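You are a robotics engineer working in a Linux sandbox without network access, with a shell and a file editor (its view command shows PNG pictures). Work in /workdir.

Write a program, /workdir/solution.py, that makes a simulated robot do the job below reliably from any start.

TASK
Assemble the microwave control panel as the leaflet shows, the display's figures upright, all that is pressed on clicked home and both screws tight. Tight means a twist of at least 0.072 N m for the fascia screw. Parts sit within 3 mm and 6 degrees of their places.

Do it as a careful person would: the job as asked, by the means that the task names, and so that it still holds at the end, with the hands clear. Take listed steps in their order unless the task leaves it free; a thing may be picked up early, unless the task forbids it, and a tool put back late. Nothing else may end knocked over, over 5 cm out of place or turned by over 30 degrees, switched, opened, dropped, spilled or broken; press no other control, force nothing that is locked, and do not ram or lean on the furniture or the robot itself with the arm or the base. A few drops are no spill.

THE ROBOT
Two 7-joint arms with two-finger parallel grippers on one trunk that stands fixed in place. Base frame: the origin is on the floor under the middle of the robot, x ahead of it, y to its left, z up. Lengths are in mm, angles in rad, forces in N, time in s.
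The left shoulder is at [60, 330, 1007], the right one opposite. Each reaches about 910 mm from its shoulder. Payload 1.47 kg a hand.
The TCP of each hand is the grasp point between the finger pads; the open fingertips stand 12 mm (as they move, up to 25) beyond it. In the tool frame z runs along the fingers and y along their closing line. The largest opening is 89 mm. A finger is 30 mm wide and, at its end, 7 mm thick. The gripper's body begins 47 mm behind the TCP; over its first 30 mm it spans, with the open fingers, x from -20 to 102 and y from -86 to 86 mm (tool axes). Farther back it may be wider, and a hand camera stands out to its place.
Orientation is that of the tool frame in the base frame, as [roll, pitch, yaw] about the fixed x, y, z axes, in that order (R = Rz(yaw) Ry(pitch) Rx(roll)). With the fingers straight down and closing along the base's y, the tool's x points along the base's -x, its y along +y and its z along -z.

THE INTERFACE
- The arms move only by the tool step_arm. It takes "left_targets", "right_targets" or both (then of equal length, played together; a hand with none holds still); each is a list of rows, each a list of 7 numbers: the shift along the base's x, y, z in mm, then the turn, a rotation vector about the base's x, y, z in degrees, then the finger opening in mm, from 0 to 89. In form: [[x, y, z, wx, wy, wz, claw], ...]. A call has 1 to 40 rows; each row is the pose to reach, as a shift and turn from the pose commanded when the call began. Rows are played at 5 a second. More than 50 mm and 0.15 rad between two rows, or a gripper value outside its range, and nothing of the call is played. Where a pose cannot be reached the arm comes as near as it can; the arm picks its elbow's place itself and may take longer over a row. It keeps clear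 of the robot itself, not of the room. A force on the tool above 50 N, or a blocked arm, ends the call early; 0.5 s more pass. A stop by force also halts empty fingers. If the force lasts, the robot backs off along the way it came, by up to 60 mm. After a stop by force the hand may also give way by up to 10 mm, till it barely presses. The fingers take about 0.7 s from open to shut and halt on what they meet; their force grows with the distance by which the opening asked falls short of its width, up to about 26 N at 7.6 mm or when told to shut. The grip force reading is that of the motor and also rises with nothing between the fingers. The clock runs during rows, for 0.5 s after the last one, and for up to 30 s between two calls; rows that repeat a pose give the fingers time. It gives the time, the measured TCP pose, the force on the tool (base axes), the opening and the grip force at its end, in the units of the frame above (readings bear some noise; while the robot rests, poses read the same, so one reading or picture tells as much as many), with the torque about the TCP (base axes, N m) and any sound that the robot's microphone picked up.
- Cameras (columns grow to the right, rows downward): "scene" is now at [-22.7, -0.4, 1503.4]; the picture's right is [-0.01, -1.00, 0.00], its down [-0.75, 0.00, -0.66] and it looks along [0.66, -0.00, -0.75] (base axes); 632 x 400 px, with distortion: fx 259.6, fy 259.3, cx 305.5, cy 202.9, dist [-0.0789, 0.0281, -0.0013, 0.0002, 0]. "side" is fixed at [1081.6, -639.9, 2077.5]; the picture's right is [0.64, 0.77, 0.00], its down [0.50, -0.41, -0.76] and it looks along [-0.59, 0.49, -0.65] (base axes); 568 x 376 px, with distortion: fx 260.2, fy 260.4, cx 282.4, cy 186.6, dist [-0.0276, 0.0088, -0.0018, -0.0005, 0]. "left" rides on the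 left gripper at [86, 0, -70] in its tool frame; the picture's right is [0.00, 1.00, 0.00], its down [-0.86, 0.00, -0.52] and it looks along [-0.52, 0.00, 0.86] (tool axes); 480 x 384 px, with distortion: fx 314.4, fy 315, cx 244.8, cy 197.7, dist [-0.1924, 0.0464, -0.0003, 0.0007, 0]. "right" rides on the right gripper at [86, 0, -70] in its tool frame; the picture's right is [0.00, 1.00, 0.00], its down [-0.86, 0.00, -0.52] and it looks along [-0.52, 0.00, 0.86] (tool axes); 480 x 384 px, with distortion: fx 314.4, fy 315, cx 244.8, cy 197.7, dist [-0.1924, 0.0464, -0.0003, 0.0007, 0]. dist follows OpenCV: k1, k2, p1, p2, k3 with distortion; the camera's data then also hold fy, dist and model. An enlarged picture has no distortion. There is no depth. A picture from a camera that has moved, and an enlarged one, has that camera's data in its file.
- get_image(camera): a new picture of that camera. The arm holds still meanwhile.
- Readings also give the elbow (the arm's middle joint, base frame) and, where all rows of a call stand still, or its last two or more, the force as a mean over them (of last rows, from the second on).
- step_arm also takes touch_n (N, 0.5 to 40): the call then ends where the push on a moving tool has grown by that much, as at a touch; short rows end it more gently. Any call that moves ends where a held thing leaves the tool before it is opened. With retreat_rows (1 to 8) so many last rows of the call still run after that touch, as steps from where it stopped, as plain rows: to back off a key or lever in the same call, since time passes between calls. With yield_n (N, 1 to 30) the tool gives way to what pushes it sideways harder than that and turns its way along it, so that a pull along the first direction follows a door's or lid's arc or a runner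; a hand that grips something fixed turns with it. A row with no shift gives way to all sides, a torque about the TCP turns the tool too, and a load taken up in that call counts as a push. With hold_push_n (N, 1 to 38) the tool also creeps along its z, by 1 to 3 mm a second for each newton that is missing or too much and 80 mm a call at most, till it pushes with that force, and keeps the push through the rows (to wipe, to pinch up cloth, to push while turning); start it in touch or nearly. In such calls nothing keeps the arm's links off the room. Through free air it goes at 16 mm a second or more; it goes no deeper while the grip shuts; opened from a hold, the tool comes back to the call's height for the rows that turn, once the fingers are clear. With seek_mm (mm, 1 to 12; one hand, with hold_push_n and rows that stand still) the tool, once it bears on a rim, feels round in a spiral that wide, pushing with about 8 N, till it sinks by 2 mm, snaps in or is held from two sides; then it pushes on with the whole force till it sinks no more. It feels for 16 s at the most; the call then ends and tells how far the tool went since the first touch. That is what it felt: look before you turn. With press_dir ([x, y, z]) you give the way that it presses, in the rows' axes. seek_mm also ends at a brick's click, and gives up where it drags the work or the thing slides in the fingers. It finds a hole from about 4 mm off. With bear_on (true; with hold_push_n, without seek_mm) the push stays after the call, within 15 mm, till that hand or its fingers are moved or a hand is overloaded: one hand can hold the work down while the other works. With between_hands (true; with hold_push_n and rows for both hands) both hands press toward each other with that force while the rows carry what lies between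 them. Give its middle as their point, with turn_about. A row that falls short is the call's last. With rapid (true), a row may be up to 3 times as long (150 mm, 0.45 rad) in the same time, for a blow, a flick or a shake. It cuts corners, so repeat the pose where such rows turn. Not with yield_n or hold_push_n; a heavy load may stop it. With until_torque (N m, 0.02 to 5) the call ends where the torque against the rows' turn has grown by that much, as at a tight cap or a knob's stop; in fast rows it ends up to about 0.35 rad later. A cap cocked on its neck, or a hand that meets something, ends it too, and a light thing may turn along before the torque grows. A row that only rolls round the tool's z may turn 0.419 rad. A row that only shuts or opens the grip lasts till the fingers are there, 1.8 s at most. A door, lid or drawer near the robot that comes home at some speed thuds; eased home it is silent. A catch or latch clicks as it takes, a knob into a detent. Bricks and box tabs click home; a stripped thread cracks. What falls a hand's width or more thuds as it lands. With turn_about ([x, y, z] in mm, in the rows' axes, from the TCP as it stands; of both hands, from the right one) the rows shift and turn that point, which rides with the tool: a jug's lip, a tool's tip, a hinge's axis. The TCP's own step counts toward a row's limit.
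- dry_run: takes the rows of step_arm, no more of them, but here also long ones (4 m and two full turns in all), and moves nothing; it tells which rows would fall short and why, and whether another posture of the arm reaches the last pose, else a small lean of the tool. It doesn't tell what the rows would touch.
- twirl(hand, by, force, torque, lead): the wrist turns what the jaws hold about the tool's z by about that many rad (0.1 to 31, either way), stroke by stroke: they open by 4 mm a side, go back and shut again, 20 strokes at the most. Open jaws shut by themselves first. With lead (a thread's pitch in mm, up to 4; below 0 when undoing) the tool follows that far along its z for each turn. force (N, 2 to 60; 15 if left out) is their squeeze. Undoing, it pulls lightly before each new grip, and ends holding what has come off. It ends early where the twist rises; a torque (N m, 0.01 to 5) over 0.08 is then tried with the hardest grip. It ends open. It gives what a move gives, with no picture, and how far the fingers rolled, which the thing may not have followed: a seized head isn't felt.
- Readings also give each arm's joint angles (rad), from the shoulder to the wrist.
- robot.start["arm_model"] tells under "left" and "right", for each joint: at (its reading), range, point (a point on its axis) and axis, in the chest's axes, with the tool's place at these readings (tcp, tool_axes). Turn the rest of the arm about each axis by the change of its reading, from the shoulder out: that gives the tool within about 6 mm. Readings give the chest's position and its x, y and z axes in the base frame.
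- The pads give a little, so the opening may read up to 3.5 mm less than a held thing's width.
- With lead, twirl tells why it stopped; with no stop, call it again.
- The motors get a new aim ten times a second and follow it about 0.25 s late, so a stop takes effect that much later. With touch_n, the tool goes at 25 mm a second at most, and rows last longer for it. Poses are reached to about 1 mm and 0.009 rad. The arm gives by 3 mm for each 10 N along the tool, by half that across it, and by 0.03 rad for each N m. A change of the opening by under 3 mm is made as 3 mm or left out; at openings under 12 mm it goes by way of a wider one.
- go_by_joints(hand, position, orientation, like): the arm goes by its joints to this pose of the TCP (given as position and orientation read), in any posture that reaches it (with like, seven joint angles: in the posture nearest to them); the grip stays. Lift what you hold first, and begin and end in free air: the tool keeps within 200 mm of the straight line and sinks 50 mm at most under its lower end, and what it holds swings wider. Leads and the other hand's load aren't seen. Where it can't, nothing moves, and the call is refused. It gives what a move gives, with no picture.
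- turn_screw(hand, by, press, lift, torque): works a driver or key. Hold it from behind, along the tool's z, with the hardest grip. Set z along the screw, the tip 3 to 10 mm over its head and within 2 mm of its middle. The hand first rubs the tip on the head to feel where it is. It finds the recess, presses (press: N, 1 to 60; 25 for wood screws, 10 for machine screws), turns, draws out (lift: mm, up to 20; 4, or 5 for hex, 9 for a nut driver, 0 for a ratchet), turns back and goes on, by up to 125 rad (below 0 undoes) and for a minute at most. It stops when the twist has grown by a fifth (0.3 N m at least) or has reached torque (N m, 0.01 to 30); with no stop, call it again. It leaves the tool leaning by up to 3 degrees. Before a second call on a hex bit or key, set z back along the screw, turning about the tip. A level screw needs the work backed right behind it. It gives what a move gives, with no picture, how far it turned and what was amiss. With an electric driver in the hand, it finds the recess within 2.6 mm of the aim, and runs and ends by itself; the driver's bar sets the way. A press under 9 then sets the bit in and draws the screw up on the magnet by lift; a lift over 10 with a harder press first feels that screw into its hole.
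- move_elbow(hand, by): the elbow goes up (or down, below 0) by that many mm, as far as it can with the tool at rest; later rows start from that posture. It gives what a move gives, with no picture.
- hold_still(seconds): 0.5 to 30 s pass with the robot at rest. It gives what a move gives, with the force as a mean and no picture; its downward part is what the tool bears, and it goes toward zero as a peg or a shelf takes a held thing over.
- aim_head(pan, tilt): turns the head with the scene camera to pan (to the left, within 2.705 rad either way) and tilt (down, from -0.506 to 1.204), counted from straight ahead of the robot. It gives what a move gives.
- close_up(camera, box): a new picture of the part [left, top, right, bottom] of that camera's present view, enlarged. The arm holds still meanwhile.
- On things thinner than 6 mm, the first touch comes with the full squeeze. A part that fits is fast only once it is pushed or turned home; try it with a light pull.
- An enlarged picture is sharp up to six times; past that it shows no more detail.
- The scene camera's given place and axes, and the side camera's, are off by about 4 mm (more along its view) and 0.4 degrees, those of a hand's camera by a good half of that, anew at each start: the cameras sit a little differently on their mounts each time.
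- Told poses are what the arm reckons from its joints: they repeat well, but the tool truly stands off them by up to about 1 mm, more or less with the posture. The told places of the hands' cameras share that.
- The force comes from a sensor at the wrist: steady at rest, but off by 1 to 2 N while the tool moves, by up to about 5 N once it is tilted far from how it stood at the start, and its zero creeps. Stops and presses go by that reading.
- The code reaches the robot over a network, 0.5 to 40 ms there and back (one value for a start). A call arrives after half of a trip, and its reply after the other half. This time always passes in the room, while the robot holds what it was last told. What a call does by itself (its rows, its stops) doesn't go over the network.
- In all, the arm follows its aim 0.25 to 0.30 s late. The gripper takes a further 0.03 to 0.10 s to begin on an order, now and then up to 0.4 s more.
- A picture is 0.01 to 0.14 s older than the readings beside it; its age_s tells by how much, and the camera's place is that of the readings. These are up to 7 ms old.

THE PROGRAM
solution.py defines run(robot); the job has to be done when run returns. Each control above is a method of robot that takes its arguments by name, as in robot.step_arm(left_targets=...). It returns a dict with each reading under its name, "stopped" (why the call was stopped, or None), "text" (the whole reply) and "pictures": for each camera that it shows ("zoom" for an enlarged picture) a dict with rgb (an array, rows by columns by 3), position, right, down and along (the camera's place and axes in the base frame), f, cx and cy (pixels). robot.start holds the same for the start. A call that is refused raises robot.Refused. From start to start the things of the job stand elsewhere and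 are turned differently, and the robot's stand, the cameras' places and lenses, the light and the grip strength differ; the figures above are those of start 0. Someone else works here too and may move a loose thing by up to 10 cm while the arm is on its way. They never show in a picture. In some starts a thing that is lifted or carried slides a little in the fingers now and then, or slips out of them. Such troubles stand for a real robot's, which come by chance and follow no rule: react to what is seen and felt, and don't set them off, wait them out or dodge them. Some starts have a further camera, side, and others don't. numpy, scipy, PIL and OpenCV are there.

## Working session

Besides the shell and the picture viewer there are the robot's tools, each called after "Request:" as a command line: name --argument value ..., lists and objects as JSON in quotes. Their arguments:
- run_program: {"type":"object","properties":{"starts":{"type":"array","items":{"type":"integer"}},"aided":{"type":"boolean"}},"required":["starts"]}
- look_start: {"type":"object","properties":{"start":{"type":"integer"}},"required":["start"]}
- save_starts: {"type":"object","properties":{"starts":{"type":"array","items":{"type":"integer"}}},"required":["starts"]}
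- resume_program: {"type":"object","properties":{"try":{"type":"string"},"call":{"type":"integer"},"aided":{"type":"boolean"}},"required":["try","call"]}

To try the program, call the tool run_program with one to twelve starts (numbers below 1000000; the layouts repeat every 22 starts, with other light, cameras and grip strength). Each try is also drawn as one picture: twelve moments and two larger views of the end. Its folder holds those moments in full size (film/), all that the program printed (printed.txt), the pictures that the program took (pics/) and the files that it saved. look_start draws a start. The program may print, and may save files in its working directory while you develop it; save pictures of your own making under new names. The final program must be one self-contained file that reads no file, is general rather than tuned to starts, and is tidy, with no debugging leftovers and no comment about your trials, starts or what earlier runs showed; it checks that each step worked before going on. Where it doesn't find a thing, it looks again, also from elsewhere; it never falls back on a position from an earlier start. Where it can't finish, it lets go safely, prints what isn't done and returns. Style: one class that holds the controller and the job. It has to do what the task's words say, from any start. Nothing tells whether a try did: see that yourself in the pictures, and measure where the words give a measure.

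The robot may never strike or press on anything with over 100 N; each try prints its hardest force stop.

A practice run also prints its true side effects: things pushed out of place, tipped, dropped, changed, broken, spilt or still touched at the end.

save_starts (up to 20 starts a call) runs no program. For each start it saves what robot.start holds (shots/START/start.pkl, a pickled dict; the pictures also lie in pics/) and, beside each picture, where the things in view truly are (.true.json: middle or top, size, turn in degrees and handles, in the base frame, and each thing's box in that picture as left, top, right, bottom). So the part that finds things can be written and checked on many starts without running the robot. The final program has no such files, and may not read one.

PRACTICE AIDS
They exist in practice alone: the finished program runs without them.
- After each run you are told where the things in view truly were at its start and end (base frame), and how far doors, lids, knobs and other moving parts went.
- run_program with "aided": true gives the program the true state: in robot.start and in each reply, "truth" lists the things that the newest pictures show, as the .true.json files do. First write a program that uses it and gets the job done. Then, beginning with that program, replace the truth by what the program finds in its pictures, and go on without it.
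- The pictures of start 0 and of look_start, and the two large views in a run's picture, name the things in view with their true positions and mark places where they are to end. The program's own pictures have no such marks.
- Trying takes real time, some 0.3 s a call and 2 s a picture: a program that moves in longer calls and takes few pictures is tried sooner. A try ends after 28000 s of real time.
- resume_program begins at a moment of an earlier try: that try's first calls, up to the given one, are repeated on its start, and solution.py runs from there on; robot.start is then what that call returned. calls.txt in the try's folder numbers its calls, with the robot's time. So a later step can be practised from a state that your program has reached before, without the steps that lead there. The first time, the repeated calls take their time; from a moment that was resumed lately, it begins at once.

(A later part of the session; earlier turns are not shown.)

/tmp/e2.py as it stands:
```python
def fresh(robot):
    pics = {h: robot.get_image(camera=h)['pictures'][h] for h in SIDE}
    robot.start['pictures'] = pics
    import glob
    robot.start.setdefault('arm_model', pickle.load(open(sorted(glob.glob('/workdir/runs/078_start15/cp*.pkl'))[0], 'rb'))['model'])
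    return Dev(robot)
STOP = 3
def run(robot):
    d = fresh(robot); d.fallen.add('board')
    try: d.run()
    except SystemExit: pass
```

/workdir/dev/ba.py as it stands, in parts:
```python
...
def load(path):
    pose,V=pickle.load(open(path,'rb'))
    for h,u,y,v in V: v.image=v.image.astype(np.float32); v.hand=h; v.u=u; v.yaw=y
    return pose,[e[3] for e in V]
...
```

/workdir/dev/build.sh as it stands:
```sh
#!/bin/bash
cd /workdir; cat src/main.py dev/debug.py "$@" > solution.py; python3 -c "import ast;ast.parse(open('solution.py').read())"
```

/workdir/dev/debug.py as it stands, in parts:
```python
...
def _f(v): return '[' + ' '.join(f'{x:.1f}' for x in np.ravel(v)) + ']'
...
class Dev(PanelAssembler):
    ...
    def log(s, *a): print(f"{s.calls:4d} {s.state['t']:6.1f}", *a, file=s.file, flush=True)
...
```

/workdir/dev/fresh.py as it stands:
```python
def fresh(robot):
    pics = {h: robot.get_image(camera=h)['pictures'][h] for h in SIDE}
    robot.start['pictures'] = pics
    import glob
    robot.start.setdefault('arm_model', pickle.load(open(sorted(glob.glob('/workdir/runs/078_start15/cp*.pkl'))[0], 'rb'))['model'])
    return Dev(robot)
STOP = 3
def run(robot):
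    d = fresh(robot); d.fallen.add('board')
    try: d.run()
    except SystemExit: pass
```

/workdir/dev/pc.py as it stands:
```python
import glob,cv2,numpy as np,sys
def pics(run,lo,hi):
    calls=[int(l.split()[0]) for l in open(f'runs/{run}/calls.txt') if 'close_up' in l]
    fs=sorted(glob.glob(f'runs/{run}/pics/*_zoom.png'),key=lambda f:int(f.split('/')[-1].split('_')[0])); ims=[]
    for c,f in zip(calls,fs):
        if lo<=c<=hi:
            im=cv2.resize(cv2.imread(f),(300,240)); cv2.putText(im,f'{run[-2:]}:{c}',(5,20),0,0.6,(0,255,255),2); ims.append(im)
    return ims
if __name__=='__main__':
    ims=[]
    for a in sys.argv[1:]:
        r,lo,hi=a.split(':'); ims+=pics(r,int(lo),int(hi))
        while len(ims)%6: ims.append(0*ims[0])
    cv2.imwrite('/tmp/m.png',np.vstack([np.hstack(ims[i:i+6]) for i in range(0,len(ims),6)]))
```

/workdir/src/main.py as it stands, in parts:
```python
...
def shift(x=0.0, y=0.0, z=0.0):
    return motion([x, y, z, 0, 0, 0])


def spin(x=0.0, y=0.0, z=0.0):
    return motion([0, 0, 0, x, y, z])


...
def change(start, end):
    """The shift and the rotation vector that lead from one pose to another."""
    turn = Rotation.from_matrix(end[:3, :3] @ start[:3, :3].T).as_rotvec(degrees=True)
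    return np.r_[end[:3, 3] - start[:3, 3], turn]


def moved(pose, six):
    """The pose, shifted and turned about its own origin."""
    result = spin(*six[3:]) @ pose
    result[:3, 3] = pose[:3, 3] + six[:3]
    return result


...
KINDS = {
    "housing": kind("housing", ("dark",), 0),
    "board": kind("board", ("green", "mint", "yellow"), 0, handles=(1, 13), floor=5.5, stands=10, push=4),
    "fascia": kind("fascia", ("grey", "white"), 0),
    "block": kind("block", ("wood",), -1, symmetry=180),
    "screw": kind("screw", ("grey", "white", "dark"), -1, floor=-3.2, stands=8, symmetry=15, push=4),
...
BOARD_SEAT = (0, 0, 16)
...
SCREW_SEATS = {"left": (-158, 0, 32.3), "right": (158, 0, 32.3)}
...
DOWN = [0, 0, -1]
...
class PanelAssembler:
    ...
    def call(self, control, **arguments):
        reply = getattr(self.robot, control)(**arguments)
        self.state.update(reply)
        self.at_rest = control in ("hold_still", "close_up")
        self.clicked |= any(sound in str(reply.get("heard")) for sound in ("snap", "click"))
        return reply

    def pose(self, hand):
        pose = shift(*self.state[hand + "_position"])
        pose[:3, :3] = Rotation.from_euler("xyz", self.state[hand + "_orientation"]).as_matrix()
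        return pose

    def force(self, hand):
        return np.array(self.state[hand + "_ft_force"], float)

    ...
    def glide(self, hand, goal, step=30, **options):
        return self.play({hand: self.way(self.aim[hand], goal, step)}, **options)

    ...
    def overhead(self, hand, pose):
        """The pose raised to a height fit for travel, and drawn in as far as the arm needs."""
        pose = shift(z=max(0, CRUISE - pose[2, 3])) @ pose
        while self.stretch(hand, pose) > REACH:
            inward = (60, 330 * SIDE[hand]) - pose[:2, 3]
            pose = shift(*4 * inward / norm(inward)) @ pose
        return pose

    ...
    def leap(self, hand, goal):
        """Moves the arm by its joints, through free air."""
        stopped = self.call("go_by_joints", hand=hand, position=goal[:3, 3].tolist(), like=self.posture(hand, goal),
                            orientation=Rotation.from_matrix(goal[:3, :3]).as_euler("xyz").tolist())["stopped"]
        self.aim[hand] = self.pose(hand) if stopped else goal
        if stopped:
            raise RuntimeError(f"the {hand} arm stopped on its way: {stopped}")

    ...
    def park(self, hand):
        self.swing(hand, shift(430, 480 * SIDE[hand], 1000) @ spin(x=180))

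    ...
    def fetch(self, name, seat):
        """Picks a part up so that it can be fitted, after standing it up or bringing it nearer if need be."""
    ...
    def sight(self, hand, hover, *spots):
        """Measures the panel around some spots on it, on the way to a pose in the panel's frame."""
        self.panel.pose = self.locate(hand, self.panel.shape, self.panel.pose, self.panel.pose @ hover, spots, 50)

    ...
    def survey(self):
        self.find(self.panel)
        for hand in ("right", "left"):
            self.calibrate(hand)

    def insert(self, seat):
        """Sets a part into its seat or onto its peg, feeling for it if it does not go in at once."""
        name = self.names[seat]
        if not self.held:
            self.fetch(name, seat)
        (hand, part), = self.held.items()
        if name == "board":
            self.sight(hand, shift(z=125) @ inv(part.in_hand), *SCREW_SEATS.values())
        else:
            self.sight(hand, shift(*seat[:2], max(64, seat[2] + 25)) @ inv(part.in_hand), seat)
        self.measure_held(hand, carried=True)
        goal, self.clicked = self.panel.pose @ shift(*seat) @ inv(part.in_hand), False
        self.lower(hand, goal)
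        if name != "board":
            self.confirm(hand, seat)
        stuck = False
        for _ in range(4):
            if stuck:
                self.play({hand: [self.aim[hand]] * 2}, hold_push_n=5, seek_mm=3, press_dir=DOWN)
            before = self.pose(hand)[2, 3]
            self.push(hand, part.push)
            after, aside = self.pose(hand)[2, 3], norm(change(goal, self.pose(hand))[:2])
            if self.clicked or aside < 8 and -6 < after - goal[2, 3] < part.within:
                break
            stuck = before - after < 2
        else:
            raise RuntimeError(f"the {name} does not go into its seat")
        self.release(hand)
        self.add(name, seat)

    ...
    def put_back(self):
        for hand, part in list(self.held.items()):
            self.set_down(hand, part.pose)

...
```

```bash
cd /workdir; grep -v "inspect_long\|calibrate q" runs/082_start37/log.txt | cut -c1-220 | sed -n 6,60p
```

```text
  46  144.9 STEP 2 lay the board in
  52  149.3   find board [792.3 9.7 748.4]@-88.7 TRUE panel circuit board [797.0 9.0 764.0]@-89.0 tilt 16 z [740.0, 788.0]
  52  149.3   plan left tilt 36 grip [-16.7 -22.0 39.7]@75.0 twist 10/-1
  59  169.3     m028 locate q=0.76 [792.7 10.1 748.8]@-88.5 d [0.4 0.4 0.3 0.1 0.3 0.1]
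  59  169.3     m029 locate q=0.76 [792.7 10.1 748.8]@-88.5 d [0.4 0.4 2.8 0.1 0.3 0.1]
  59  169.3     m030 locate q=0.76 [792.7 10.1 748.8]@-88.5 d [0.4 0.4 -2.2 0.1 0.3 0.1]
  59  169.3     m031 locate q=0.78 [792.8 10.6 748.8]@-88.6 d [0.0 0.4 0.0 -0.0 -0.0 -0.0]
  61  174.3   grip 4.9 26.3
  63  175.3     m032 measure_held q=0.87 [792.7 10.5 749.0]@-88.7 d [-0.0 0.4 0.3 -0.1 0.1 -0.2] [0.87]
  63  175.3   measure_held [792.7 10.5 749.0]@-88.7 tilt 16.5 TRUE panel circuit board [797.0 9.0 764.0]@-89.0 tilt 16 z [740.0, 788.0]
  73  184.9     m033 locate q=0.89 [607.7 30.2 741.2]@-103.3 d [-0.9 -0.2 0.3 0.0 0.0 -0.0]
  73  184.9     m034 locate q=0.89 [607.7 30.2 741.1]@-103.3 d [-0.9 -0.2 2.8 0.0 0.0 -0.0]
  73  184.9     m035 locate q=0.89 [607.6 30.2 741.3]@-103.3 d [-0.9 -0.2 -2.1 0.0 0.0 -0.0]
  73  184.9     m036 locate q=0.00 [607.7 30.2 741.1]@-103.3 d [0.0 0.0 0.0 0.0 0.0 0.0]
  89  198.5   find housing [606.5 28.7 740.0]@-103.3 TRUE panel housing [608.0 29.0 759.0]@-103.0 tilt 0 z [740.0, 779.0]
  97  208.8     m045 locate q=0.87 [607.6 29.8 741.5]@-103.3 d [1.1 1.1 1.5 0.0 0.0 0.0]
  97  208.8     m046 locate q=0.87 [607.6 29.8 741.4]@-103.3 d [1.1 1.1 3.9 0.0 0.0 0.0]
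  97  208.8     m047 locate q=0.87 [607.6 29.8 741.6]@-103.3 d [1.1 1.1 -0.9 0.0 0.0 0.0]
  97  208.8     m048 locate q=0.00 [607.6 29.8 741.4]@-103.3 d [0.0 0.0 0.0 0.0 0.0 0.0]
 104  221.9   lower err [1.0 -0.4 2.8 -0.4 -0.2 0.2] F [0.0 0.5 0.8]
 114  230.2   find housing [607.9 29.6 740.0]@-103.3 TRUE panel housing [608.0 29.0 759.0]@-103.0 tilt 0 z [740.0, 779.0]
 118  230.2   find board [792.0 8.9 748.4]@-88.8 TRUE panel circuit board [797.0 8.0 764.0]@-89.0 tilt 17 z [740.0, 788.0]
 118  230.2   plan left tilt 36 grip [-16.7 -22.0 39.7]@75.0 twist 10/-1
 125  251.3     m074 locate q=0.76 [792.8 9.1 748.7]@-88.7 d [0.8 0.3 0.3 0.2 0.2 0.1]
 125  251.3     m075 locate q=0.77 [792.8 9.1 748.7]@-88.7 d [0.8 0.3 2.8 0.2 0.2 0.1]
 125  251.3     m076 locate q=0.76 [792.8 9.1 748.7]@-88.7 d [0.8 0.3 -2.2 0.2 0.2 0.1]
 125  251.3     m077 locate q=0.78 [792.9 9.4 748.7]@-88.7 d [0.0 0.3 0.0 -0.0 -0.0 -0.0]
 127  255.9   grip 4.9 27.1
 129  257.0     m078 measure_held q=0.87 [792.9 9.5 748.8]@-88.7 d [0.0 0.4 0.1 -0.0 0.0 -0.0] [0.87]
 129  257.0   measure_held [792.9 9.5 748.8]@-88.7 tilt 17.1 TRUE panel circuit board [797.0 8.0 764.0]@-89.0 tilt 17 z [740.0, 788.0]
 139  266.6     m079 locate q=0.89 [607.3 29.9 741.3]@-103.4 d [-0.6 0.3 1.3 0.0 0.0 -0.0]
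 139  266.6     m080 locate q=0.89 [607.3 29.9 741.2]@-103.4 d [-0.6 0.3 3.7 0.0 0.0 -0.0]
 139  266.6     m081 locate q=0.89 [607.3 29.9 741.4]@-103.4 d [-0.6 0.3 -1.1 0.0 0.0 -0.0]
 139  266.6     m082 locate q=0.00 [607.3 29.9 741.2]@-103.4 d [0.0 0.0 0.0 0.0 0.0 0.0]
 154  279.0   find housing [606.5 28.4 740.0]@-103.3 TRUE panel housing [608.0 29.0 759.0]@-103.0 tilt 0 z [740.0, 779.0]
 162  288.4     m091 locate q=0.87 [607.7 29.8 741.4]@-103.4 d [1.2 1.4 1.4 0.0 0.0 -0.0]
 162  288.4     m092 locate q=0.87 [607.7 29.8 741.3]@-103.4 d [1.2 1.4 3.8 0.0 0.0 -0.0]
 162  288.4     m093 locate q=0.87 [607.7 29.8 741.4]@-103.4 d [1.2 1.4 -1.1 0.0 0.0 -0.0]
 162  288.4     m094 locate q=0.00 [607.6 29.8 741.3]@-103.4 d [-0.1 0.0 -0.0 0.0 0.0 -0.0]
 169  302.4   lower err [0.5 -0.2 0.1 0.0 -0.2 0.0] F [0.4 0.4 0.4]
 179  310.6   find housing [608.3 29.7 740.0]@-103.4 TRUE panel housing [608.0 29.0 759.0]@-103.0 tilt 0 z [740.0, 779.0]
 183  310.6   find board [793.2 8.5 748.7]@-88.6 TRUE panel circuit board [798.0 8.0 764.0]@-89.0 tilt 17 z [740.0, 788.0]
 183  310.6   plan left tilt 36 grip [-16.7 -22.0 39.7]@75.0 twist 10/-1
 190  336.9     m120 locate q=0.73 [793.6 8.9 748.6]@-88.5 d [0.4 0.3 -0.1 0.1 0.2 0.1]
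 190  336.9     m121 locate q=0.74 [793.6 8.9 748.6]@-88.5 d [0.4 0.3 2.4 0.1 0.2 0.1]
 190  336.9     m122 locate q=0.73 [793.6 8.9 748.6]@-88.5 d [0.4 0.3 -2.6 0.1 0.2 0.1]
 190  336.9     m123 locate q=0.79 [793.5 9.2 748.6]@-88.5 d [-0.1 0.3 0.0 0.0 0.0 0.0]
 192  342.3   grip 4.9 26.8
 194  343.3     m124 measure_held q=0.85 [793.6 9.1 748.9]@-88.5 d [-0.0 0.4 0.3 -0.1 -0.1 -0.0] [0.85]
 194  343.3   measure_held [793.6 9.1 748.9]@-88.5 tilt 16.4 TRUE panel circuit board [798.0 8.0 764.0]@-89.0 tilt 16 z [740.0, 788.0]
 204  352.6     m125 locate q=0.89 [607.8 30.0 741.3]@-103.4 d [-0.5 0.4 1.3 0.0 0.0 -0.1]
 204  352.6     m126 locate q=0.89 [607.8 30.0 741.3]@-103.4 d [-0.5 0.4 3.8 0.0 0.0 -0.1]
 204  352.6     m127 locate q=0.89 [607.8 30.1 741.3]@-103.4 d [-0.5 0.4 -1.2 0.0 0.0 -0.1]
 204  352.6     m128 locate q=0.00 [607.8 30.0 741.3]@-103.4 d [0.0 0.0 0.0 0.0 0.0 0.0]
 219  366.4   find housing [606.4 27.9 740.0]@-103.4 TRUE panel housing [608.0 29.0 759.0]@-103.0 tilt 0 z [740.0, 779.0]
```

```bash
cd /workdir; python3 dev/pc.py 082_start37:55:100
```

```text
(no output)
```

View /tmp/m.png

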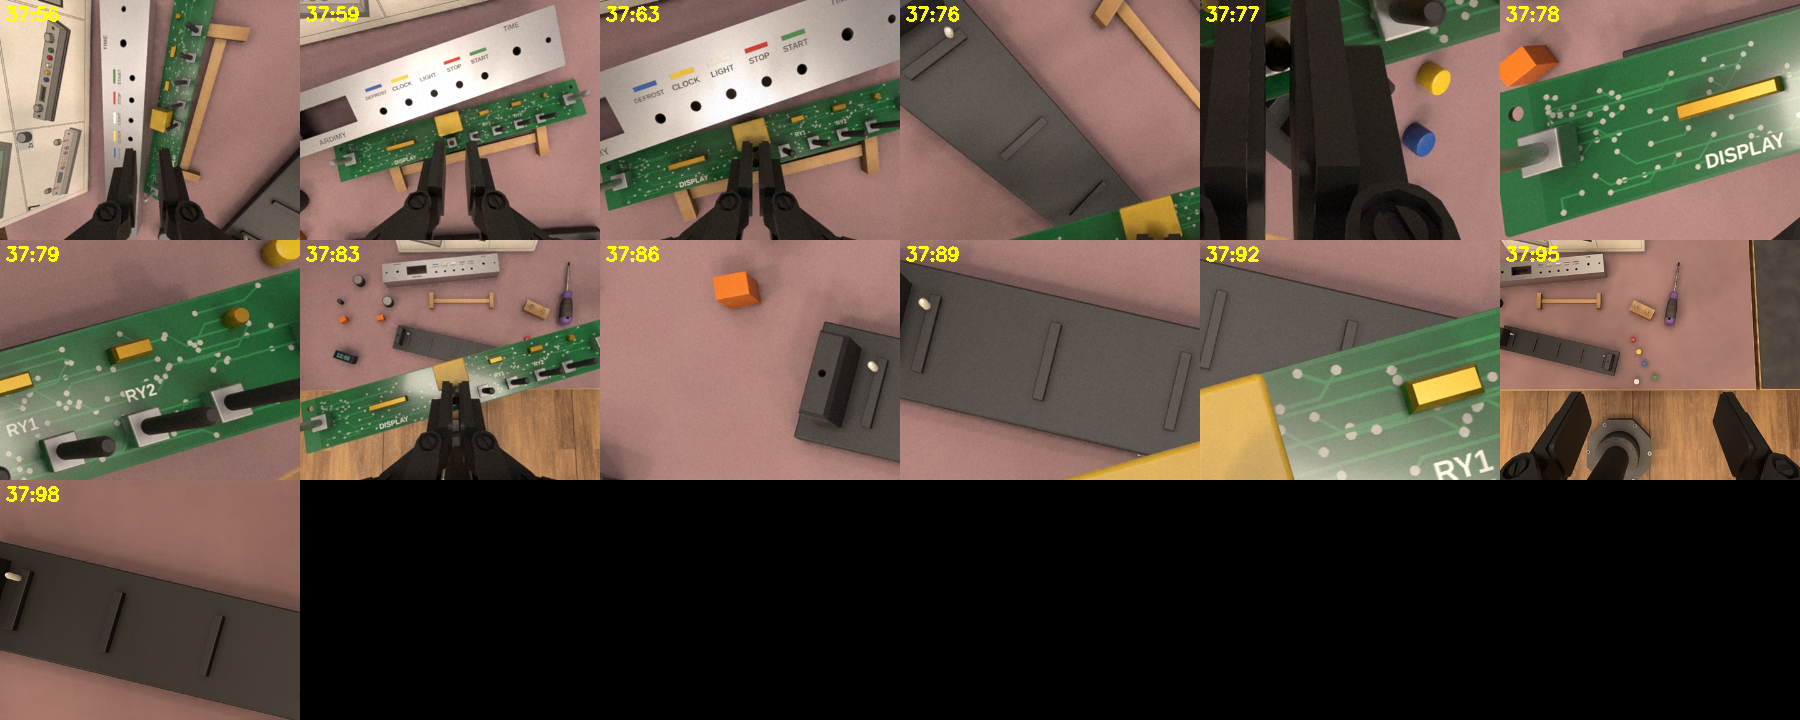

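```bash
cd /workdir; python3 - <<'E'
p='src/main.py'
s=open(p).read()
s=s.replace('''            self.sight(hand, shift(z=125) @ inv(part.in_hand), *SCREW_SEATS.values())
''','''            out_of_sight = shift(*-130 * part.in_hand[2, :2], 125)
            self.sight(hand, out_of_sight @ inv(part.in_hand), *SCREW_SEATS.values())
''').replace("out_of_sight","drawn_back")
open(p,'w').write(s)
E
dev/build.sh /tmp/e2.py
```

```text
(no output)
```

Request:
resume_program --try "080_start37" --call 69 --aided true

```text
start 37: the program ran to its end; ended at 434 s after 249 calls; force stops 0; side effects: cp board on the floor; picture: runs/083_start37/film.png
truly, at the start (base frame, mm): panel housing middle [608.0, 29.0, 759.0], turned -103.0 degrees; panel circuit board middle [758.0, 6.0, 768.0], turned -90.0 degrees; panel fascia middle [847.0, 67.0, 755.0], turned -85.0 degrees; display module middle [588.0, 342.0, 751.0], turned -109.0 degrees; plug-in relay middle [704.0, 245.0, 748.0], turned -79.0 degrees; plug-in relay middle [699.0, 355.0, 748.0], turned -59.0 degrees; buzzer middle [756.0, 369.0, 747.0], turned -115.0 degrees; blue panel button middle [568.0, -221.0, 746.0], turned -93.0 degrees; yellow panel button middle [603.0, -206.0, 746.0], turned -67.0 degrees; white panel button middle [517.0, -199.0, 746.0], turned -83.0 degrees; red panel button middle [640.0, -188.0, 746.0], turned -109.0 degrees; green panel button middle [528.0, -253.0, 746.0], turned -128.0 degrees; panel knob middle [755.0, 225.0, 748.0], turned -75.0 degrees; panel knob middle [821.0, 315.0, 748.0], turned -86.0 degrees; fascia screw middle [734.0, -199.0, 757.0], turned -116.0 degrees; fascia screw middle [718.0, -231.0, 757.0], turned -116.0 degrees
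truly, at the end (base frame, mm): panel housing middle [608.0, 29.0, 759.0], turned -103.0 degrees; panel circuit board middle [216.0, -325.0, 18.0], turned 90.0 degrees; panel fascia middle [847.0, 67.0, 755.0], turned -85.0 degrees; display module middle [588.0, 342.0, 751.0], turned -109.0 degrees; plug-in relay middle [704.0, 245.0, 748.0], turned -79.0 degrees; plug-in relay middle [699.0, 355.0, 748.0], turned -59.0 degrees; buzzer middle [756.0, 369.0, 747.0], turned -115.0 degrees; blue panel button middle [568.0, -221.0, 746.0], turned -93.0 degrees; yellow panel button middle [603.0, -206.0, 746.0], turned -67.0 degrees; white panel button middle [517.0, -199.0, 746.0], turned -83.0 degrees; red panel button middle [640.0, -188.0, 746.0], turned -109.0 degrees; green panel button middle [528.0, -253.0, 746.0], turned -128.0 degrees; panel knob middle [755.0, 225.0, 748.0], turned -75.0 degrees; panel knob middle [821.0, 315.0, 748.0], turned -86.0 degrees; fascia screw middle [734.0, -199.0, 757.0], turned -116.0 degrees; fascia screw middle [718.0, -231.0, 757.0], turned -116.0 degrees
Try 1 to lay the board in failed: the left hand met something on its way down.
Try 2 to lay the board in failed: the board is nowhere to be seen.
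Try 3 to lay the board in failed: the board is nowhere to be seen.
Try 4 to lay the board in failed: the board is nowhere to be seen.
Try 5 to lay the board in failed: the board is nowhere to be seen.
Try 6 to lay the board in failed: the board is nowhere to be seen.
Not done: lay the board in, click a display on, click a buzzer on, click a relay on, click a relay on, fit the fascia, set the left screw in, set the right screw in, tighten the left screw, tighten the right screw, read the buttons' colours, click button 1 on, click button 2 on, click button 3 on, click button 4 on, click button 5 on, click knob 1 on, click knob 2 on.
```

```bash
cd /workdir; grep -v "inspect_long\|calibrate q" runs/083_start37/log.txt | cut -c1-260 | sed -n 6,36p;  python3 dev/pc.py 083_start37:55:95; sed -n 62,90p runs/083_start37/calls.txt
```

```text
  46  145.4 STEP 2 lay the board in
  52  149.8   find board [792.7 10.9 748.5]@-88.6 TRUE panel circuit board [797.0 9.0 764.0]@-89.0 tilt 16 z [740.0, 788.0]
  52  149.8   plan left tilt 36 grip [-16.7 -22.0 39.7]@75.0 twist 10/-1
  59  172.9     m028 locate q=0.76 [792.8 10.3 748.5]@-88.6 d [0.1 -0.6 0.0 0.1 0.2 0.0]
  59  172.9     m029 locate q=0.76 [792.8 10.3 748.5]@-88.6 d [0.1 -0.6 2.5 0.1 0.2 0.0]
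  59  172.9     m030 locate q=0.76 [792.8 10.3 748.5]@-88.6 d [0.1 -0.6 -2.5 0.1 0.2 0.0]
  59  172.9     m031 locate q=0.78 [793.0 10.4 748.5]@-88.6 d [0.2 0.2 0.0 -0.0 0.0 -0.0]
  61  177.8   grip 4.9 26.3
  63  178.8     m032 measure_held q=0.86 [792.8 10.5 748.5]@-88.6 d [-0.0 0.4 -0.0 -0.1 0.1 -0.1] [0.86]
  63  178.8   measure_held [792.8 10.5 748.5]@-88.6 tilt 16.5 TRUE panel circuit board [797.0 9.0 764.0]@-89.0 tilt 16 z [740.0, 788.0]
  73  188.5     m033 locate q=0.57 [609.4 31.0 740.8]@-103.0 d [1.0 0.5 0.2 0.0 0.0 0.3]
  73  188.5     m034 locate q=0.58 [610.4 31.8 738.8]@-103.0 d [2.0 1.3 0.7 0.0 0.0 0.4]
  73  188.5     m035 locate q=0.53 [608.9 30.4 742.1]@-103.0 d [0.5 -0.2 -1.0 0.0 0.0 0.3]
  73  188.5     m036 locate q=0.62 [610.5 31.6 739.2]@-103.0 d [0.1 -0.2 0.4 0.0 0.0 -0.0]
  74  188.5     m037 measure_held q=0.85 [547.6 82.1 863.8]@-101.6 d [0.3 -0.0 -0.2 0.1 0.1 0.3] [0.85, 0.85, 0.83, 0.59, 0.55]
  74  188.5   measure_held [547.6 82.1 863.8]@-101.6 tilt 0.4 TRUE panel circuit board [526.0 27.0 886.0]@-109.0 tilt 0 z [868.0, 905.0]
  75  191.8       STOP step_arm stopped in row 1 (left hand): the arm was blocked; the commanded pose is now the measured one
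  75  191.8   FAIL lower RuntimeError('the left hand met something on its way down')
  76  192.6       HEARD thud
  76  192.6       STOP step_arm stopped in row 1 (left hand): the arm was blocked (hand on something outside); the commanded pose is now the measured one
  77  193.3       HEARD thud
  86  199.4   find housing [608.6 30.4 740.0]@-103.4 TRUE panel housing [608.0 29.0 759.0]@-103.0 tilt 0 z [740.0, 779.0]
 112  238.2   FAIL find RuntimeError('the board is nowhere to be seen')
 120  245.2   find housing [608.3 30.3 740.0]@-103.4 TRUE panel housing [608.0 29.0 759.0]@-103.0 tilt 0 z [740.0, 779.0]
 145  285.9   FAIL find RuntimeError('the board is nowhere to be seen')
 153  294.9   find housing [609.1 30.3 740.0]@-103.4 TRUE panel housing [608.0 29.0 759.0]@-103.0 tilt 0 z [740.0, 779.0]
 178  336.4   FAIL find RuntimeError('the board is nowhere to be seen')
 186  344.2   find housing [608.9 29.8 740.0]@-103.4 TRUE panel housing [608.0 29.0 759.0]@-103.0 tilt 0 z [740.0, 779.0]
 211  383.8   FAIL find RuntimeError('the board is nowhere to be seen')
 219  390.5   find housing [608.7 30.2 740.0]@-103.4 TRUE panel housing [608.0 29.0 759.0]@-103.0 tilt 0 z [740.0, 779.0]
 244  429.7   FAIL find RuntimeError('the board is nowhere to be seen')
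62 82.8 s hold_still
63 82.8 s close_up
64 84.4 s step_arm
65 86.0 s step_arm
66 86.8 s step_arm
67 88.8 s go_by_joints
68 90.4 s step_arm
69 91.5 s hold_still
70 91.5 s get_image
71 91.6 s get_image
72 92.4 s go_by_joints
73 93.2 s go_by_joints
74 94.2 s step_arm
75 95.2 s hold_still
76 95.2 s close_up
77 97.2 s close_up
78 97.3 s close_up
79 97.3 s close_up
80 100.3 s go_by_joints
81 103.7 s go_by_joints
82 104.8 s hold_still
83 104.8 s close_up
84 106.8 s go_by_joints
85 107.8 s hold_still
86 107.8 s close_up
87 109.8 s go_by_joints
88 110.8 s hold_still
89 110.9 s close_up
90 113.8 s go_by_joints
```

View /tmp/m.png

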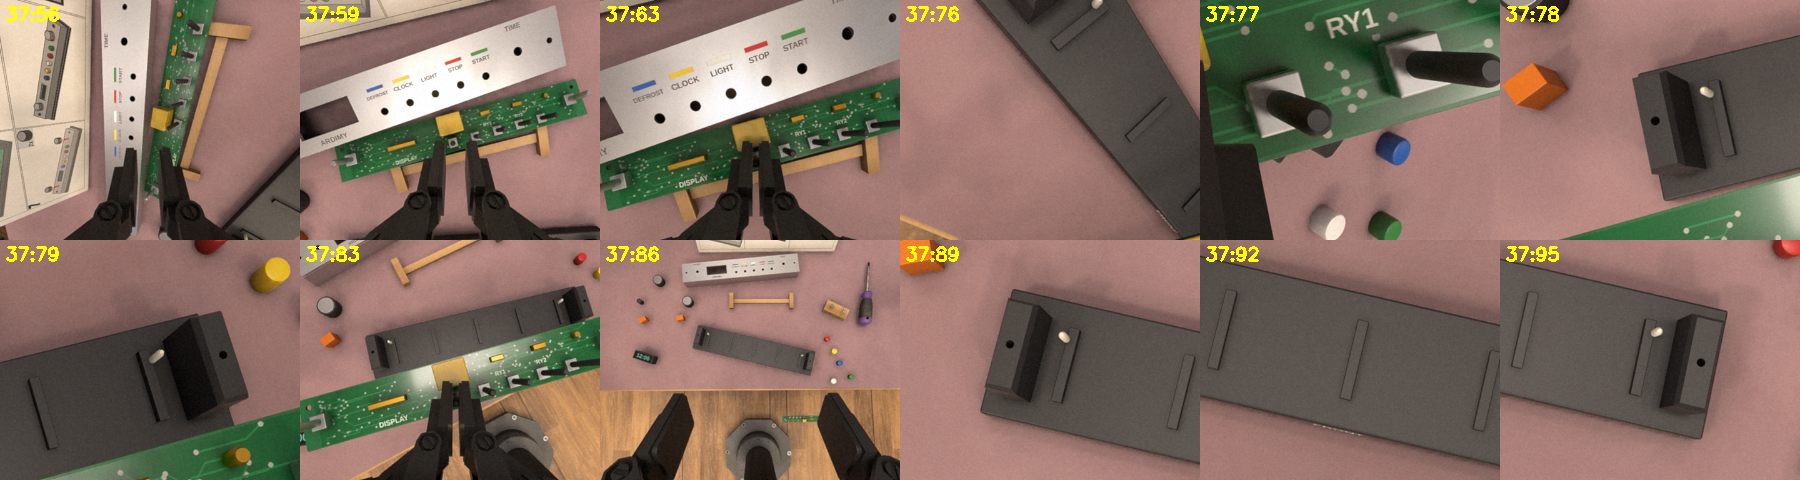

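```bash
cd /workdir; sed -n 130,150p runs/083_start37/calls.txt; ls runs/083_start37/film; cat >> /tmp/e2.py <<'E'
_call = Dev.call
def _c2(s, control, **k):
    r = _call(s, control, **k)
    if s.held and control != 'close_up': s.log('      ', control, _f(s.state['left_position']), np.round(s.state['left_joint angles'], 2), _f(s.state['left_elbow']), _f(s.force('left')), r['text'][:0])
    if s.held and control == 'close_up': s.log('      close_up', r['text'][:300].replace('\n', ' | '))
    return r
Dev.call = _c2
TRIES = 1
E
dev/build.sh /tmp/e2.py
```

```text
130 172.9 s close_up
131 176.4 s step_arm
132 177.8 s step_arm
133 178.8 s hold_still
134 178.9 s close_up
135 180.2 s step_arm
136 181.3 s step_arm
137 183.9 s go_by_joints
138 185.0 s hold_still
139 185.0 s close_up
140 185.1 s close_up
141 187.5 s step_arm
142 188.5 s hold_still
143 188.6 s close_up
144 188.6 s close_up
145 190.0 s close_up
146 191.8 s step_arm
147 192.6 s step_arm
148 193.3 s step_arm
149 194.2 s go_by_joints
150 194.9 s step_arm
00_90s.png
01_104s.png
02_125s.png
03_140s.png
04_176s.png
05_198s.png
06_233s.png
07_260s.png
08_305s.png
09_338s.png
10_398s.png
11_434s.png
```

Request:
resume_program --try "080_start37" --call 69 --aided true

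```text
start 37: the program ran to its end; ended at 196 s after 80 calls; force stops 0; side effects: none; picture: runs/084_start37/film.png
truly, at the start (base frame, mm): panel housing middle [608.0, 29.0, 759.0], turned -103.0 degrees; panel circuit board middle [758.0, 6.0, 768.0], turned -90.0 degrees; panel fascia middle [847.0, 67.0, 755.0], turned -85.0 degrees; display module middle [588.0, 342.0, 751.0], turned -109.0 degrees; plug-in relay middle [704.0, 245.0, 748.0], turned -79.0 degrees; plug-in relay middle [699.0, 355.0, 748.0], turned -59.0 degrees; buzzer middle [756.0, 369.0, 747.0], turned -115.0 degrees; blue panel button middle [568.0, -221.0, 746.0], turned -93.0 degrees; yellow panel button middle [603.0, -206.0, 746.0], turned -67.0 degrees; white panel button middle [517.0, -199.0, 746.0], turned -83.0 degrees; red panel button middle [640.0, -188.0, 746.0], turned -109.0 degrees; green panel button middle [528.0, -253.0, 746.0], turned -128.0 degrees; panel knob middle [755.0, 225.0, 748.0], turned -75.0 degrees; panel knob middle [821.0, 315.0, 748.0], turned -86.0 degrees; fascia screw middle [734.0, -199.0, 757.0], turned -116.0 degrees; fascia screw middle [718.0, -231.0, 757.0], turned -116.0 degrees
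truly, at the end (base frame, mm): panel housing middle [608.0, 29.0, 759.0], turned -103.0 degrees; panel circuit board middle [643.0, 90.0, 771.0], turned -45.0 degrees; panel fascia middle [847.0, 67.0, 755.0], turned -85.0 degrees; display module middle [588.0, 342.0, 751.0], turned -109.0 degrees; plug-in relay middle [704.0, 245.0, 748.0], turned -79.0 degrees; plug-in relay middle [699.0, 355.0, 748.0], turned -59.0 degrees; buzzer middle [756.0, 369.0, 747.0], turned -115.0 degrees; blue panel button middle [568.0, -221.0, 746.0], turned -93.0 degrees; yellow panel button middle [603.0, -206.0, 746.0], turned -67.0 degrees; white panel button middle [517.0, -199.0, 746.0], turned -83.0 degrees; red panel button middle [640.0, -188.0, 746.0], turned -109.0 degrees; green panel button middle [528.0, -253.0, 746.0], turned -128.0 degrees; panel knob middle [755.0, 225.0, 748.0], turned -75.0 degrees; panel knob middle [821.0, 315.0, 748.0], turned -86.0 degrees; fascia screw middle [734.0, -199.0, 757.0], turned -116.0 degrees; fascia screw middle [718.0, -231.0, 757.0], turned -116.0 degrees
Try 1 to lay the board in failed: the part slipped out of the fingers.
Not done: lay the board in, click a display on, click a buzzer on, click a relay on, click a relay on, fit the fascia, set the left screw in, set the right screw in, tighten the left screw, tighten the right screw, read the buttons' colours, click button 1 on, click button 2 on, click button 3 on, click button 4 on, click button 5 on, click knob 1 on, click knob 2 on.
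```

```bash
cd /workdir; grep -v "inspect_long\|calibrate q" runs/084_start37/log.txt | cut -c1-330 | sed -n 14,60p; python3 - <<'E'
import pickle,glob
m=pickle.load(open(sorted(glob.glob('/workdir/runs/078_start15/cp*.pkl'))[0], 'rb'))['model']['left']; print(m['range'])
E
```

```text
  62  177.3        hold_still [782.3 26.2 793.9] [ 0.47  1.12 -0.14  0.93  0.17  0.74  0.11] [319.0 207.2 1087.2] [-0.2 0.1 0.2] 
  63  177.3       close_up 0.82 times; it has an f, cx and cy of its own
  63  177.3     m032 measure_held q=0.86 [792.7 10.3 748.7]@-88.6 d [-0.3 0.4 0.2 -0.1 -0.1 0.0] [0.86]
  63  177.3   measure_held [792.7 10.3 748.7]@-88.6 tilt 16.3 TRUE panel circuit board [797.0 9.0 764.0]@-89.0 tilt 16 z [740.0, 788.0]
  64  178.6        step_arm [782.9 26.7 838.2] [ 0.47  1.06 -0.14  0.92  0.16  0.82  0.12] [314.2 209.9 1105.0] [-0.3 0.1 -1.5] 
  65  179.6        step_arm [782.9 26.7 884.7] [ 0.46  1.02 -0.14  0.86  0.15  0.92  0.13] [311.0 212.8 1117.1] [0.0 0.1 -1.6] 
  66  183.1        go_by_joints [521.7 85.5 906.0] [ 0.51  0.02 -0.01  2.52  0.1  -0.02  1.13] [111.0 302.0 1299.1] [-0.8 -0.9 -1.6] 
  67  184.1        hold_still [523.9 89.7 905.9] [ 0.51  0.02 -0.02  2.52  0.1  -0.02  1.13] [110.9 303.2 1299.1] [1.2 3.7 -1.5] 
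  68  184.1       close_up 1.63 times; it has an f, cx and cy of its own
  69  184.1       close_up 3.88 times; it has an f, cx and cy of its own
  70  186.6        step_arm [526.8 94.1 905.6] [ 0.4   0.02  0.09  2.52  0.12 -0.02 -0.12] [112.0 303.0 1299.1] [6.9 12.4 -2.1] 
  71  187.7       STOP hold_still stopped (left hand): the arm was blocked; the commanded pose is now the measured one
  71  187.7        hold_still [510.1 47.6 906.5] [ 0.33  0.04  0.26  2.5   0.21 -0.03 -0.22] [114.9 297.0 1298.0] [-10.2 -35.6 4.0] 
  72  187.7       close_up 2.38 times; it has an f, cx and cy of its own
  73  187.7       close_up 2.48 times; it has an f, cx and cy of its own
  73  187.7     m033 locate q=0.51 [609.7 31.2 740.3]@-102.9 d [1.1 0.7 -0.5 0.0 0.0 0.4]
  73  187.7     m034 locate q=0.50 [610.2 31.9 739.4]@-102.9 d [1.6 1.4 1.1 0.0 0.0 0.4]
  73  187.7     m035 locate q=0.42 [608.2 29.5 743.3]@-102.9 d [-0.4 -1.0 0.0 0.0 0.0 0.4]
  73  187.7     m036 locate q=0.46 [609.9 31.6 739.9]@-103.0 d [0.2 0.4 -0.4 0.0 0.0 -0.1]
  74  187.7       close_up 0.82 times; it has an f, cx and cy of its own
  74  187.7     m037 measure_held q=0.41 [526.0 24.9 865.4]@-109.0 d [-0.1 0.1 -0.8 0.1 0.4 0.0] [0.41, 0.38, 0.39, 0.38, 0.4]
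  74  187.7   measure_held [526.0 24.9 865.4]@-109.0 tilt 0.1 TRUE panel circuit board [571.0 67.0 895.0]@-103.0 tilt 3 z [876.0, 915.0]
  75  191.1       STOP step_arm stopped in row 2 (left hand): the held thing left the tool; the commanded pose is now the measured one
  75  191.1        step_arm [574.1 165.9 903.9] [ 0.26  0.08  0.08  2.46  0.24 -0.04 -0.24] [130.0 306.9 1295.1] [-0.6 -5.1 1.0] 
  75  191.1   FAIL lower RuntimeError('the part slipped out of the fingers')
  75  191.1 CHECKPOINT real 106
  76  192.7        step_arm [574.8 176.6 900.0] [ 0.24  0.08  0.09  2.47  0.25 -0.04 -0.25] [132.0 308.1 1295.0] [0.0 0.0 0.0] Traceback (most recent call last):
  File "<stdin>", line 2, in <module>
AttributeError: Can't get attribute 'Refused' on <module '__main__' from '<stdin>'>
```

```bash
cd /workdir; cat > /tmp/e3.py <<'E'
def run(robot):
    d = Dev(robot); d.park('right'); h = 'left'
    for x, y, z, tilt, roll in [(520, 85, 906, 36, 70), (520, 85, 906, 36, 0), (560, 85, 906, 36, 0), (600, 85, 906, 36, 0), (600, 85, 906, 44, 0), (640, 85, 906, 56, 0), (520, 85, 906, 20, 0), (480, 85, 906, 10, 0), (520, 85, 906, 50, 0), (560, 200, 885, 44, 0), (560, 200, 885, 30, 0)]:
        b = np.degrees(np.arctan2(y - 330, x - 60))
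        goal = shift(x, y, z) @ spin(z=b) @ spin(y=-tilt) @ spin(x=180) @ spin(z=roll)
        try: d.leap(h, goal)
        except Exception as e: print('leap', e); continue
        out = []
        for i in range(6):
            r = d.call('hold_still', seconds=1.0); out.append(round(float(norm(change(goal, d.pose(h))[:3])), 1))
            if r['stopped']: out.append('STOP'); break
        print(x, y, z, tilt, roll, np.round(d.state['left_joint angles'], 2), out)
        d.aim[h] = d.pose(h) if r['stopped'] else d.aim[h]
        d.leap(h, shift(520, 200, 950) @ spin(x=180))
E
dev/build.sh /tmp/e3.py
```

```text
(no output)
```

Request:
run_program --starts '[37]' --aided true

```text
start 37: the program ran to its end; ended at 150 s after 89 calls; force stops 0; side effects: none; picture: runs/085_start37/film.png
truly, at the start (base frame, mm): panel housing middle [608.0, 29.0, 759.0], turned -103.0 degrees; panel circuit board middle [758.0, 6.0, 768.0], turned -90.0 degrees; panel fascia middle [847.0, 67.0, 755.0], turned -85.0 degrees; display module middle [588.0, 342.0, 751.0], turned -109.0 degrees; plug-in relay middle [704.0, 245.0, 748.0], turned -79.0 degrees; plug-in relay middle [699.0, 355.0, 748.0], turned -59.0 degrees; buzzer middle [756.0, 369.0, 747.0], turned -115.0 degrees; blue panel button middle [568.0, -221.0, 746.0], turned -93.0 degrees; yellow panel button middle [603.0, -206.0, 746.0], turned -67.0 degrees; white panel button middle [517.0, -199.0, 746.0], turned -83.0 degrees; red panel button middle [640.0, -188.0, 746.0], turned -109.0 degrees; green panel button middle [528.0, -253.0, 746.0], turned -128.0 degrees; panel knob middle [755.0, 225.0, 748.0], turned -75.0 degrees; panel knob middle [821.0, 315.0, 748.0], turned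 -86.0 degrees; fascia screw middle [734.0, -199.0, 757.0], turned -116.0 degrees; fascia screw middle [718.0, -231.0, 757.0], turned -116.0 degrees
truly, at the end (base frame, mm): panel housing middle [608.0, 29.0, 759.0], turned -103.0 degrees; panel circuit board middle [758.0, 6.0, 768.0], turned -90.0 degrees; panel fascia middle [847.0, 67.0, 755.0], turned -85.0 degrees; display module middle [588.0, 342.0, 751.0], turned -109.0 degrees; plug-in relay middle [704.0, 245.0, 748.0], turned -79.0 degrees; plug-in relay middle [699.0, 355.0, 748.0], turned -59.0 degrees; buzzer middle [756.0, 369.0, 747.0], turned -115.0 degrees; blue panel button middle [568.0, -221.0, 746.0], turned -93.0 degrees; yellow panel button middle [603.0, -206.0, 746.0], turned -67.0 degrees; white panel button middle [517.0, -199.0, 746.0], turned -83.0 degrees; red panel button middle [640.0, -188.0, 746.0], turned -109.0 degrees; green panel button middle [528.0, -253.0, 746.0], turned -128.0 degrees; panel knob middle [755.0, 225.0, 748.0], turned -75.0 degrees; panel knob middle [821.0, 315.0, 748.0], turned -86.0 degrees; fascia screw middle [734.0, -199.0, 757.0], turned -116.0 degrees; fascia screw middle [718.0, -231.0, 757.0], turned -116.0 degrees
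520 85 906 36 70 [ 0.65  0.01 -0.16  2.53  0.01 -0.03 -1.23] [0.6, 0.6, 0.6, 0.6, 0.6, 0.6]
520 85 906 36 0 [ 0.64  0.01 -0.15  2.52 -0.02 -0.03  0.01] [0.5, 0.5, 0.5, 0.5, 0.5, 0.5]
560 85 906 36 0 [ 0.44  0.11  0.01  2.39 -0.02  0.01  0.01] [0.1, 0.1, 0.1, 0.1, 0.1, 0.1]
600 85 906 36 0 [ 0.42  0.22  0.01  2.26 -0.01  0.05  0.01] [0.1, 0.2, 0.2, 0.2, 0.2, 0.2]
600 85 906 44 0 [ 0.43  0.23 -0.01  2.35 -0.03 -0.21  0.03] [0.6, 0.6, 0.6, 0.6, 0.6, 0.6]
640 85 906 56 0 [ 0.41  0.4  -0.    2.28  0.01 -0.52 -0.  ] [0.6, 0.6, 0.6, 0.6, 0.6, 0.6]
520 85 906 20 0 [ 0.39  0.05  0.1   2.3  -0.01  0.44  0.01] [0.4, 0.4, 0.4, 0.4, 0.4, 0.4]
480 85 906 10 0 [ 0.41  0.02  0.12  2.26 -0.01  0.69  0.01] [0.5, 0.5, 0.5, 0.5, 0.5, 0.5]
520 85 906 50 0 [ 0.49  0.09 -0.    2.65 -0.01 -0.47  0.  ] [0.5, 0.5, 0.5, 0.5, 0.5, 0.5]
560 200 885 44 0 [ 0.22  0.1   0.05  2.62  0.04 -0.36 -0.03] [0.6, 0.6, 0.6, 0.6, 0.6, 0.6]
560 200 885 30 0 [ 0.22  0.05  0.04  2.48  0.01  0.08 -0.01] [0.4, 0.4, 0.4, 0.4, 0.4, 0.4]
```

```bash
cd /workdir; cat > /tmp/e3.py <<'E'
def trial(d, h, poses):
    for x, y, z, tilt, roll in poses:
        b = np.degrees(np.arctan2(y - 330, x - 60))
        goal = shift(x, y, z) @ spin(z=b) @ spin(y=-tilt) @ spin(x=180) @ spin(z=roll)
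        d.leap(h, goal)
        out = []
        for i in range(6):
            r = d.call('hold_still', seconds=0.5); e = round(float(norm(change(goal, d.pose(h))[:3])), 1); out.append(e)
            if r['stopped'] or e > 4: out.append('STOP'); break
        print(x, y, z, tilt, roll, np.round(d.state['left_joint angles'], 2), out)
        d.aim[h] = d.pose(h) if r['stopped'] else d.aim[h]
        d.leap(h, shift(620, 100, 950) @ spin(z=-20) @ spin(y=-10) @ spin(x=180))
def run(robot):
    d = Dev(robot); d.survey(); h = 'left'
    P = [(640, 85, 926, 20, 0), (560, 85, 926, 20, 0), (520, 85, 926, 20, 0), (480, 85, 926, 10, 0), (640, 85, 926, 36, 0), (600, 85, 926, 36, 0), (560, 85, 926, 36, 0), (520, 85, 906, 36, 0), (520, 85, 906, 36, -70)]
    for handles in (KINDS['board']['handles'][:1], KINDS['board']['handles'][1:]):
        KINDS['board']['handles'], keep = handles, KINDS['board']['handles']
        d.fetch('board', BOARD_SEAT); (h, part), = d.held.items(); print(h, handles)
        d.glide(h, d.overhead(h, d.aim[h]))
        try: trial(d, h, P); d.put_back()
        except Exception as e: print(e); break
        KINDS['board']['handles'] = keep
E
dev/build.sh /tmp/e3.py
```

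```text
(no output)
```

Request:
run_program --starts '[34]' --aided true

```text
start 34: the program ran to its end; ended at 300 s after 240 calls; force stops 0; side effects: none; picture: runs/086_start34/film.png
truly, at the start (base frame, mm): panel housing middle [637.0, 59.0, 759.0], turned -93.0 degrees; panel circuit board middle [747.0, 68.0, 768.0], turned -87.0 degrees; panel fascia middle [862.0, 84.0, 755.0], turned -87.0 degrees; display module middle [607.0, 334.0, 751.0], turned -103.0 degrees; plug-in relay middle [562.0, 171.0, 748.0], turned -68.0 degrees; plug-in relay middle [643.0, 275.0, 748.0], turned -62.0 degrees; buzzer middle [763.0, 308.0, 747.0], turned -76.0 degrees; blue panel button middle [691.0, -273.0, 746.0], turned -99.0 degrees; yellow panel button middle [539.0, -201.0, 746.0], turned -60.0 degrees; white panel button middle [552.0, -258.0, 746.0], turned -102.0 degrees; red panel button middle [665.0, -206.0, 746.0], turned -90.0 degrees; green panel button middle [624.0, -157.0, 746.0], turned -123.0 degrees; panel knob middle [726.0, 262.0, 748.0], turned -74.0 degrees; panel knob middle [781.0, 375.0, 748.0], turned -109.0 degrees; fascia screw middle [741.0, -165.0, 757.0], turned -68.0 degrees; fascia screw middle [755.0, -198.0, 757.0], turned -68.0 degrees
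truly, at the end (base frame, mm): panel housing middle [637.0, 59.0, 759.0], turned -93.0 degrees; panel circuit board middle [749.0, 69.0, 768.0], turned -79.0 degrees; panel fascia middle [862.0, 84.0, 755.0], turned -87.0 degrees; display module middle [607.0, 334.0, 751.0], turned -103.0 degrees; plug-in relay middle [562.0, 171.0, 748.0], turned -68.0 degrees; plug-in relay middle [643.0, 275.0, 748.0], turned -62.0 degrees; buzzer middle [763.0, 308.0, 747.0], turned -76.0 degrees; white panel button middle [552.0, -258.0, 746.0], turned -102.0 degrees; red panel button middle [665.0, -206.0, 746.0], turned -90.0 degrees; green panel button middle [624.0, -157.0, 746.0], turned -123.0 degrees; panel knob middle [726.0, 262.0, 748.0], turned -74.0 degrees; panel knob middle [781.0, 375.0, 748.0], turned -109.0 degrees; fascia screw middle [741.0, -165.0, 757.0], turned -68.0 degrees; fascia screw middle [755.0, -198.0, 757.0], turned -68.0 degrees; board rest middle [747.0, 68.0, 745.0], turned -87.0 degrees; fascia screw block middle [748.0, -182.0, 748.0], turned -68.0 degrees
left [(-12.1, 8.5, 12.9, 10.45, 2.2, 19)]
640 85 926 20 0 [ 0.4   0.35  0.    1.83 -0.    0.62  0.  ] [0.4, 0.4, 0.4, 0.4, 0.4, 0.4]
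560 85 926 20 0 [ 0.43  0.13  0.03  2.14 -0.01  0.53  0.01] [0.4, 0.3, 0.4, 0.4, 0.4, 0.4]
520 85 926 20 0 [ 0.43  0.01  0.06  2.28 -0.    0.5   0.  ] [0.2, 0.2, 0.2, 0.2, 0.2, 0.2]
480 85 926 10 0 [ 0.44 -0.01  0.09  2.23  0.    0.75  0.  ] [0.4, 0.3, 0.4, 0.4, 0.4, 0.4]
640 85 926 36 0 [ 0.37  0.27  0.03  2.1  -0.04  0.13  0.03] [0.5, 0.5, 0.5, 0.4, 0.5, 0.5]
600 85 926 36 0 [ 0.37  0.17  0.05  2.24 -0.04  0.1   0.03] [0.2, 0.1, 0.2, 0.2, 0.1, 0.1]
560 85 926 36 0 [ 0.39  0.07  0.06  2.38 -0.05  0.06  0.04] [0.2, 0.1, 0.2, 0.1, 0.1, 0.1]
520 85 906 36 0 [ 0.39  0.01  0.1   2.52  0.01 -0.03 -0.01] [0.6, 0.5, 0.6, 0.6, 0.6, 0.6]
520 85 906 36 -70 [ 0.5   0.02  0.    2.52  0.03 -0.02  1.2 ] [1.3, 0.4, 1.7, 0.6, 3.1, 0.6]
left [(-14, -12, 2.5, 0, 6.8, 32.3)]
640 85 926 20 0 [0.4  0.35 0.   1.84 0.   0.61 0.  ] [0.5, 0.4, 0.4, 0.4, 0.4, 0.4]
560 85 926 20 0 [ 0.43  0.13  0.03  2.14 -0.01  0.54  0.01] [0.3, 0.2, 0.2, 0.2, 0.2, 0.2]
520 85 926 20 0 [ 0.44  0.02  0.05  2.27 -0.    0.51 -0.  ] [0.4, 0.4, 0.4, 0.4, 0.4, 0.4]
480 85 926 10 0 [ 0.44 -0.01  0.08  2.23  0.01  0.75 -0.  ] [0.3, 0.2, 0.2, 0.3, 0.3, 0.3]
640 85 926 36 0 [ 0.36  0.28  0.04  2.1  -0.02  0.14  0.01] [0.1, 0.2, 0.2, 0.2, 0.2, 0.2]
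600 85 926 36 0 [ 0.38  0.17  0.04  2.24 -0.05  0.1   0.04] [0.7, 0.6, 0.7, 0.7, 0.6, 0.6]
560 85 926 36 0 [ 0.38  0.07  0.07  2.38 -0.02  0.06  0.01] [0.5, 0.6, 0.6, 0.5, 0.6, 0.6]
520 85 906 36 0 [ 0.39  0.01  0.1   2.52 -0.02 -0.03  0.02] [0.5, 0.6, 0.7, 0.7, 0.7, 0.7]
520 85 906 36 -70 [ 0.49  0.01 -0.02  2.52 -0.01 -0.02  1.23] [1.6, 0.6, 2.3, 7.1, 'STOP']
```

```bash
cd /workdir; python3 - <<'E'
p='src/main.py'
s=open(p).read()
old='''            drawn_back = shift(*-130 * part.in_hand[2, :2], 125)
            self.sight(hand, drawn_back @ inv(part.in_hand), *SCREW_SEATS.values())
'''
assert old in s
s=s.replace(old,'''            hover = shift(z=125) @ inv(part.in_hand)
            more_upright = np.r_[0, 0, 0, 30 * np.cross(hover[:3, 2], DOWN)]
            self.sight(hand, moved(hover, more_upright), *SCREW_SEATS.values())
''')
open(p,'w').write(s)
E
cp dev/fresh.py /tmp/e2.py; dev/build.sh /tmp/e2.py
```

```text
(no output)
```

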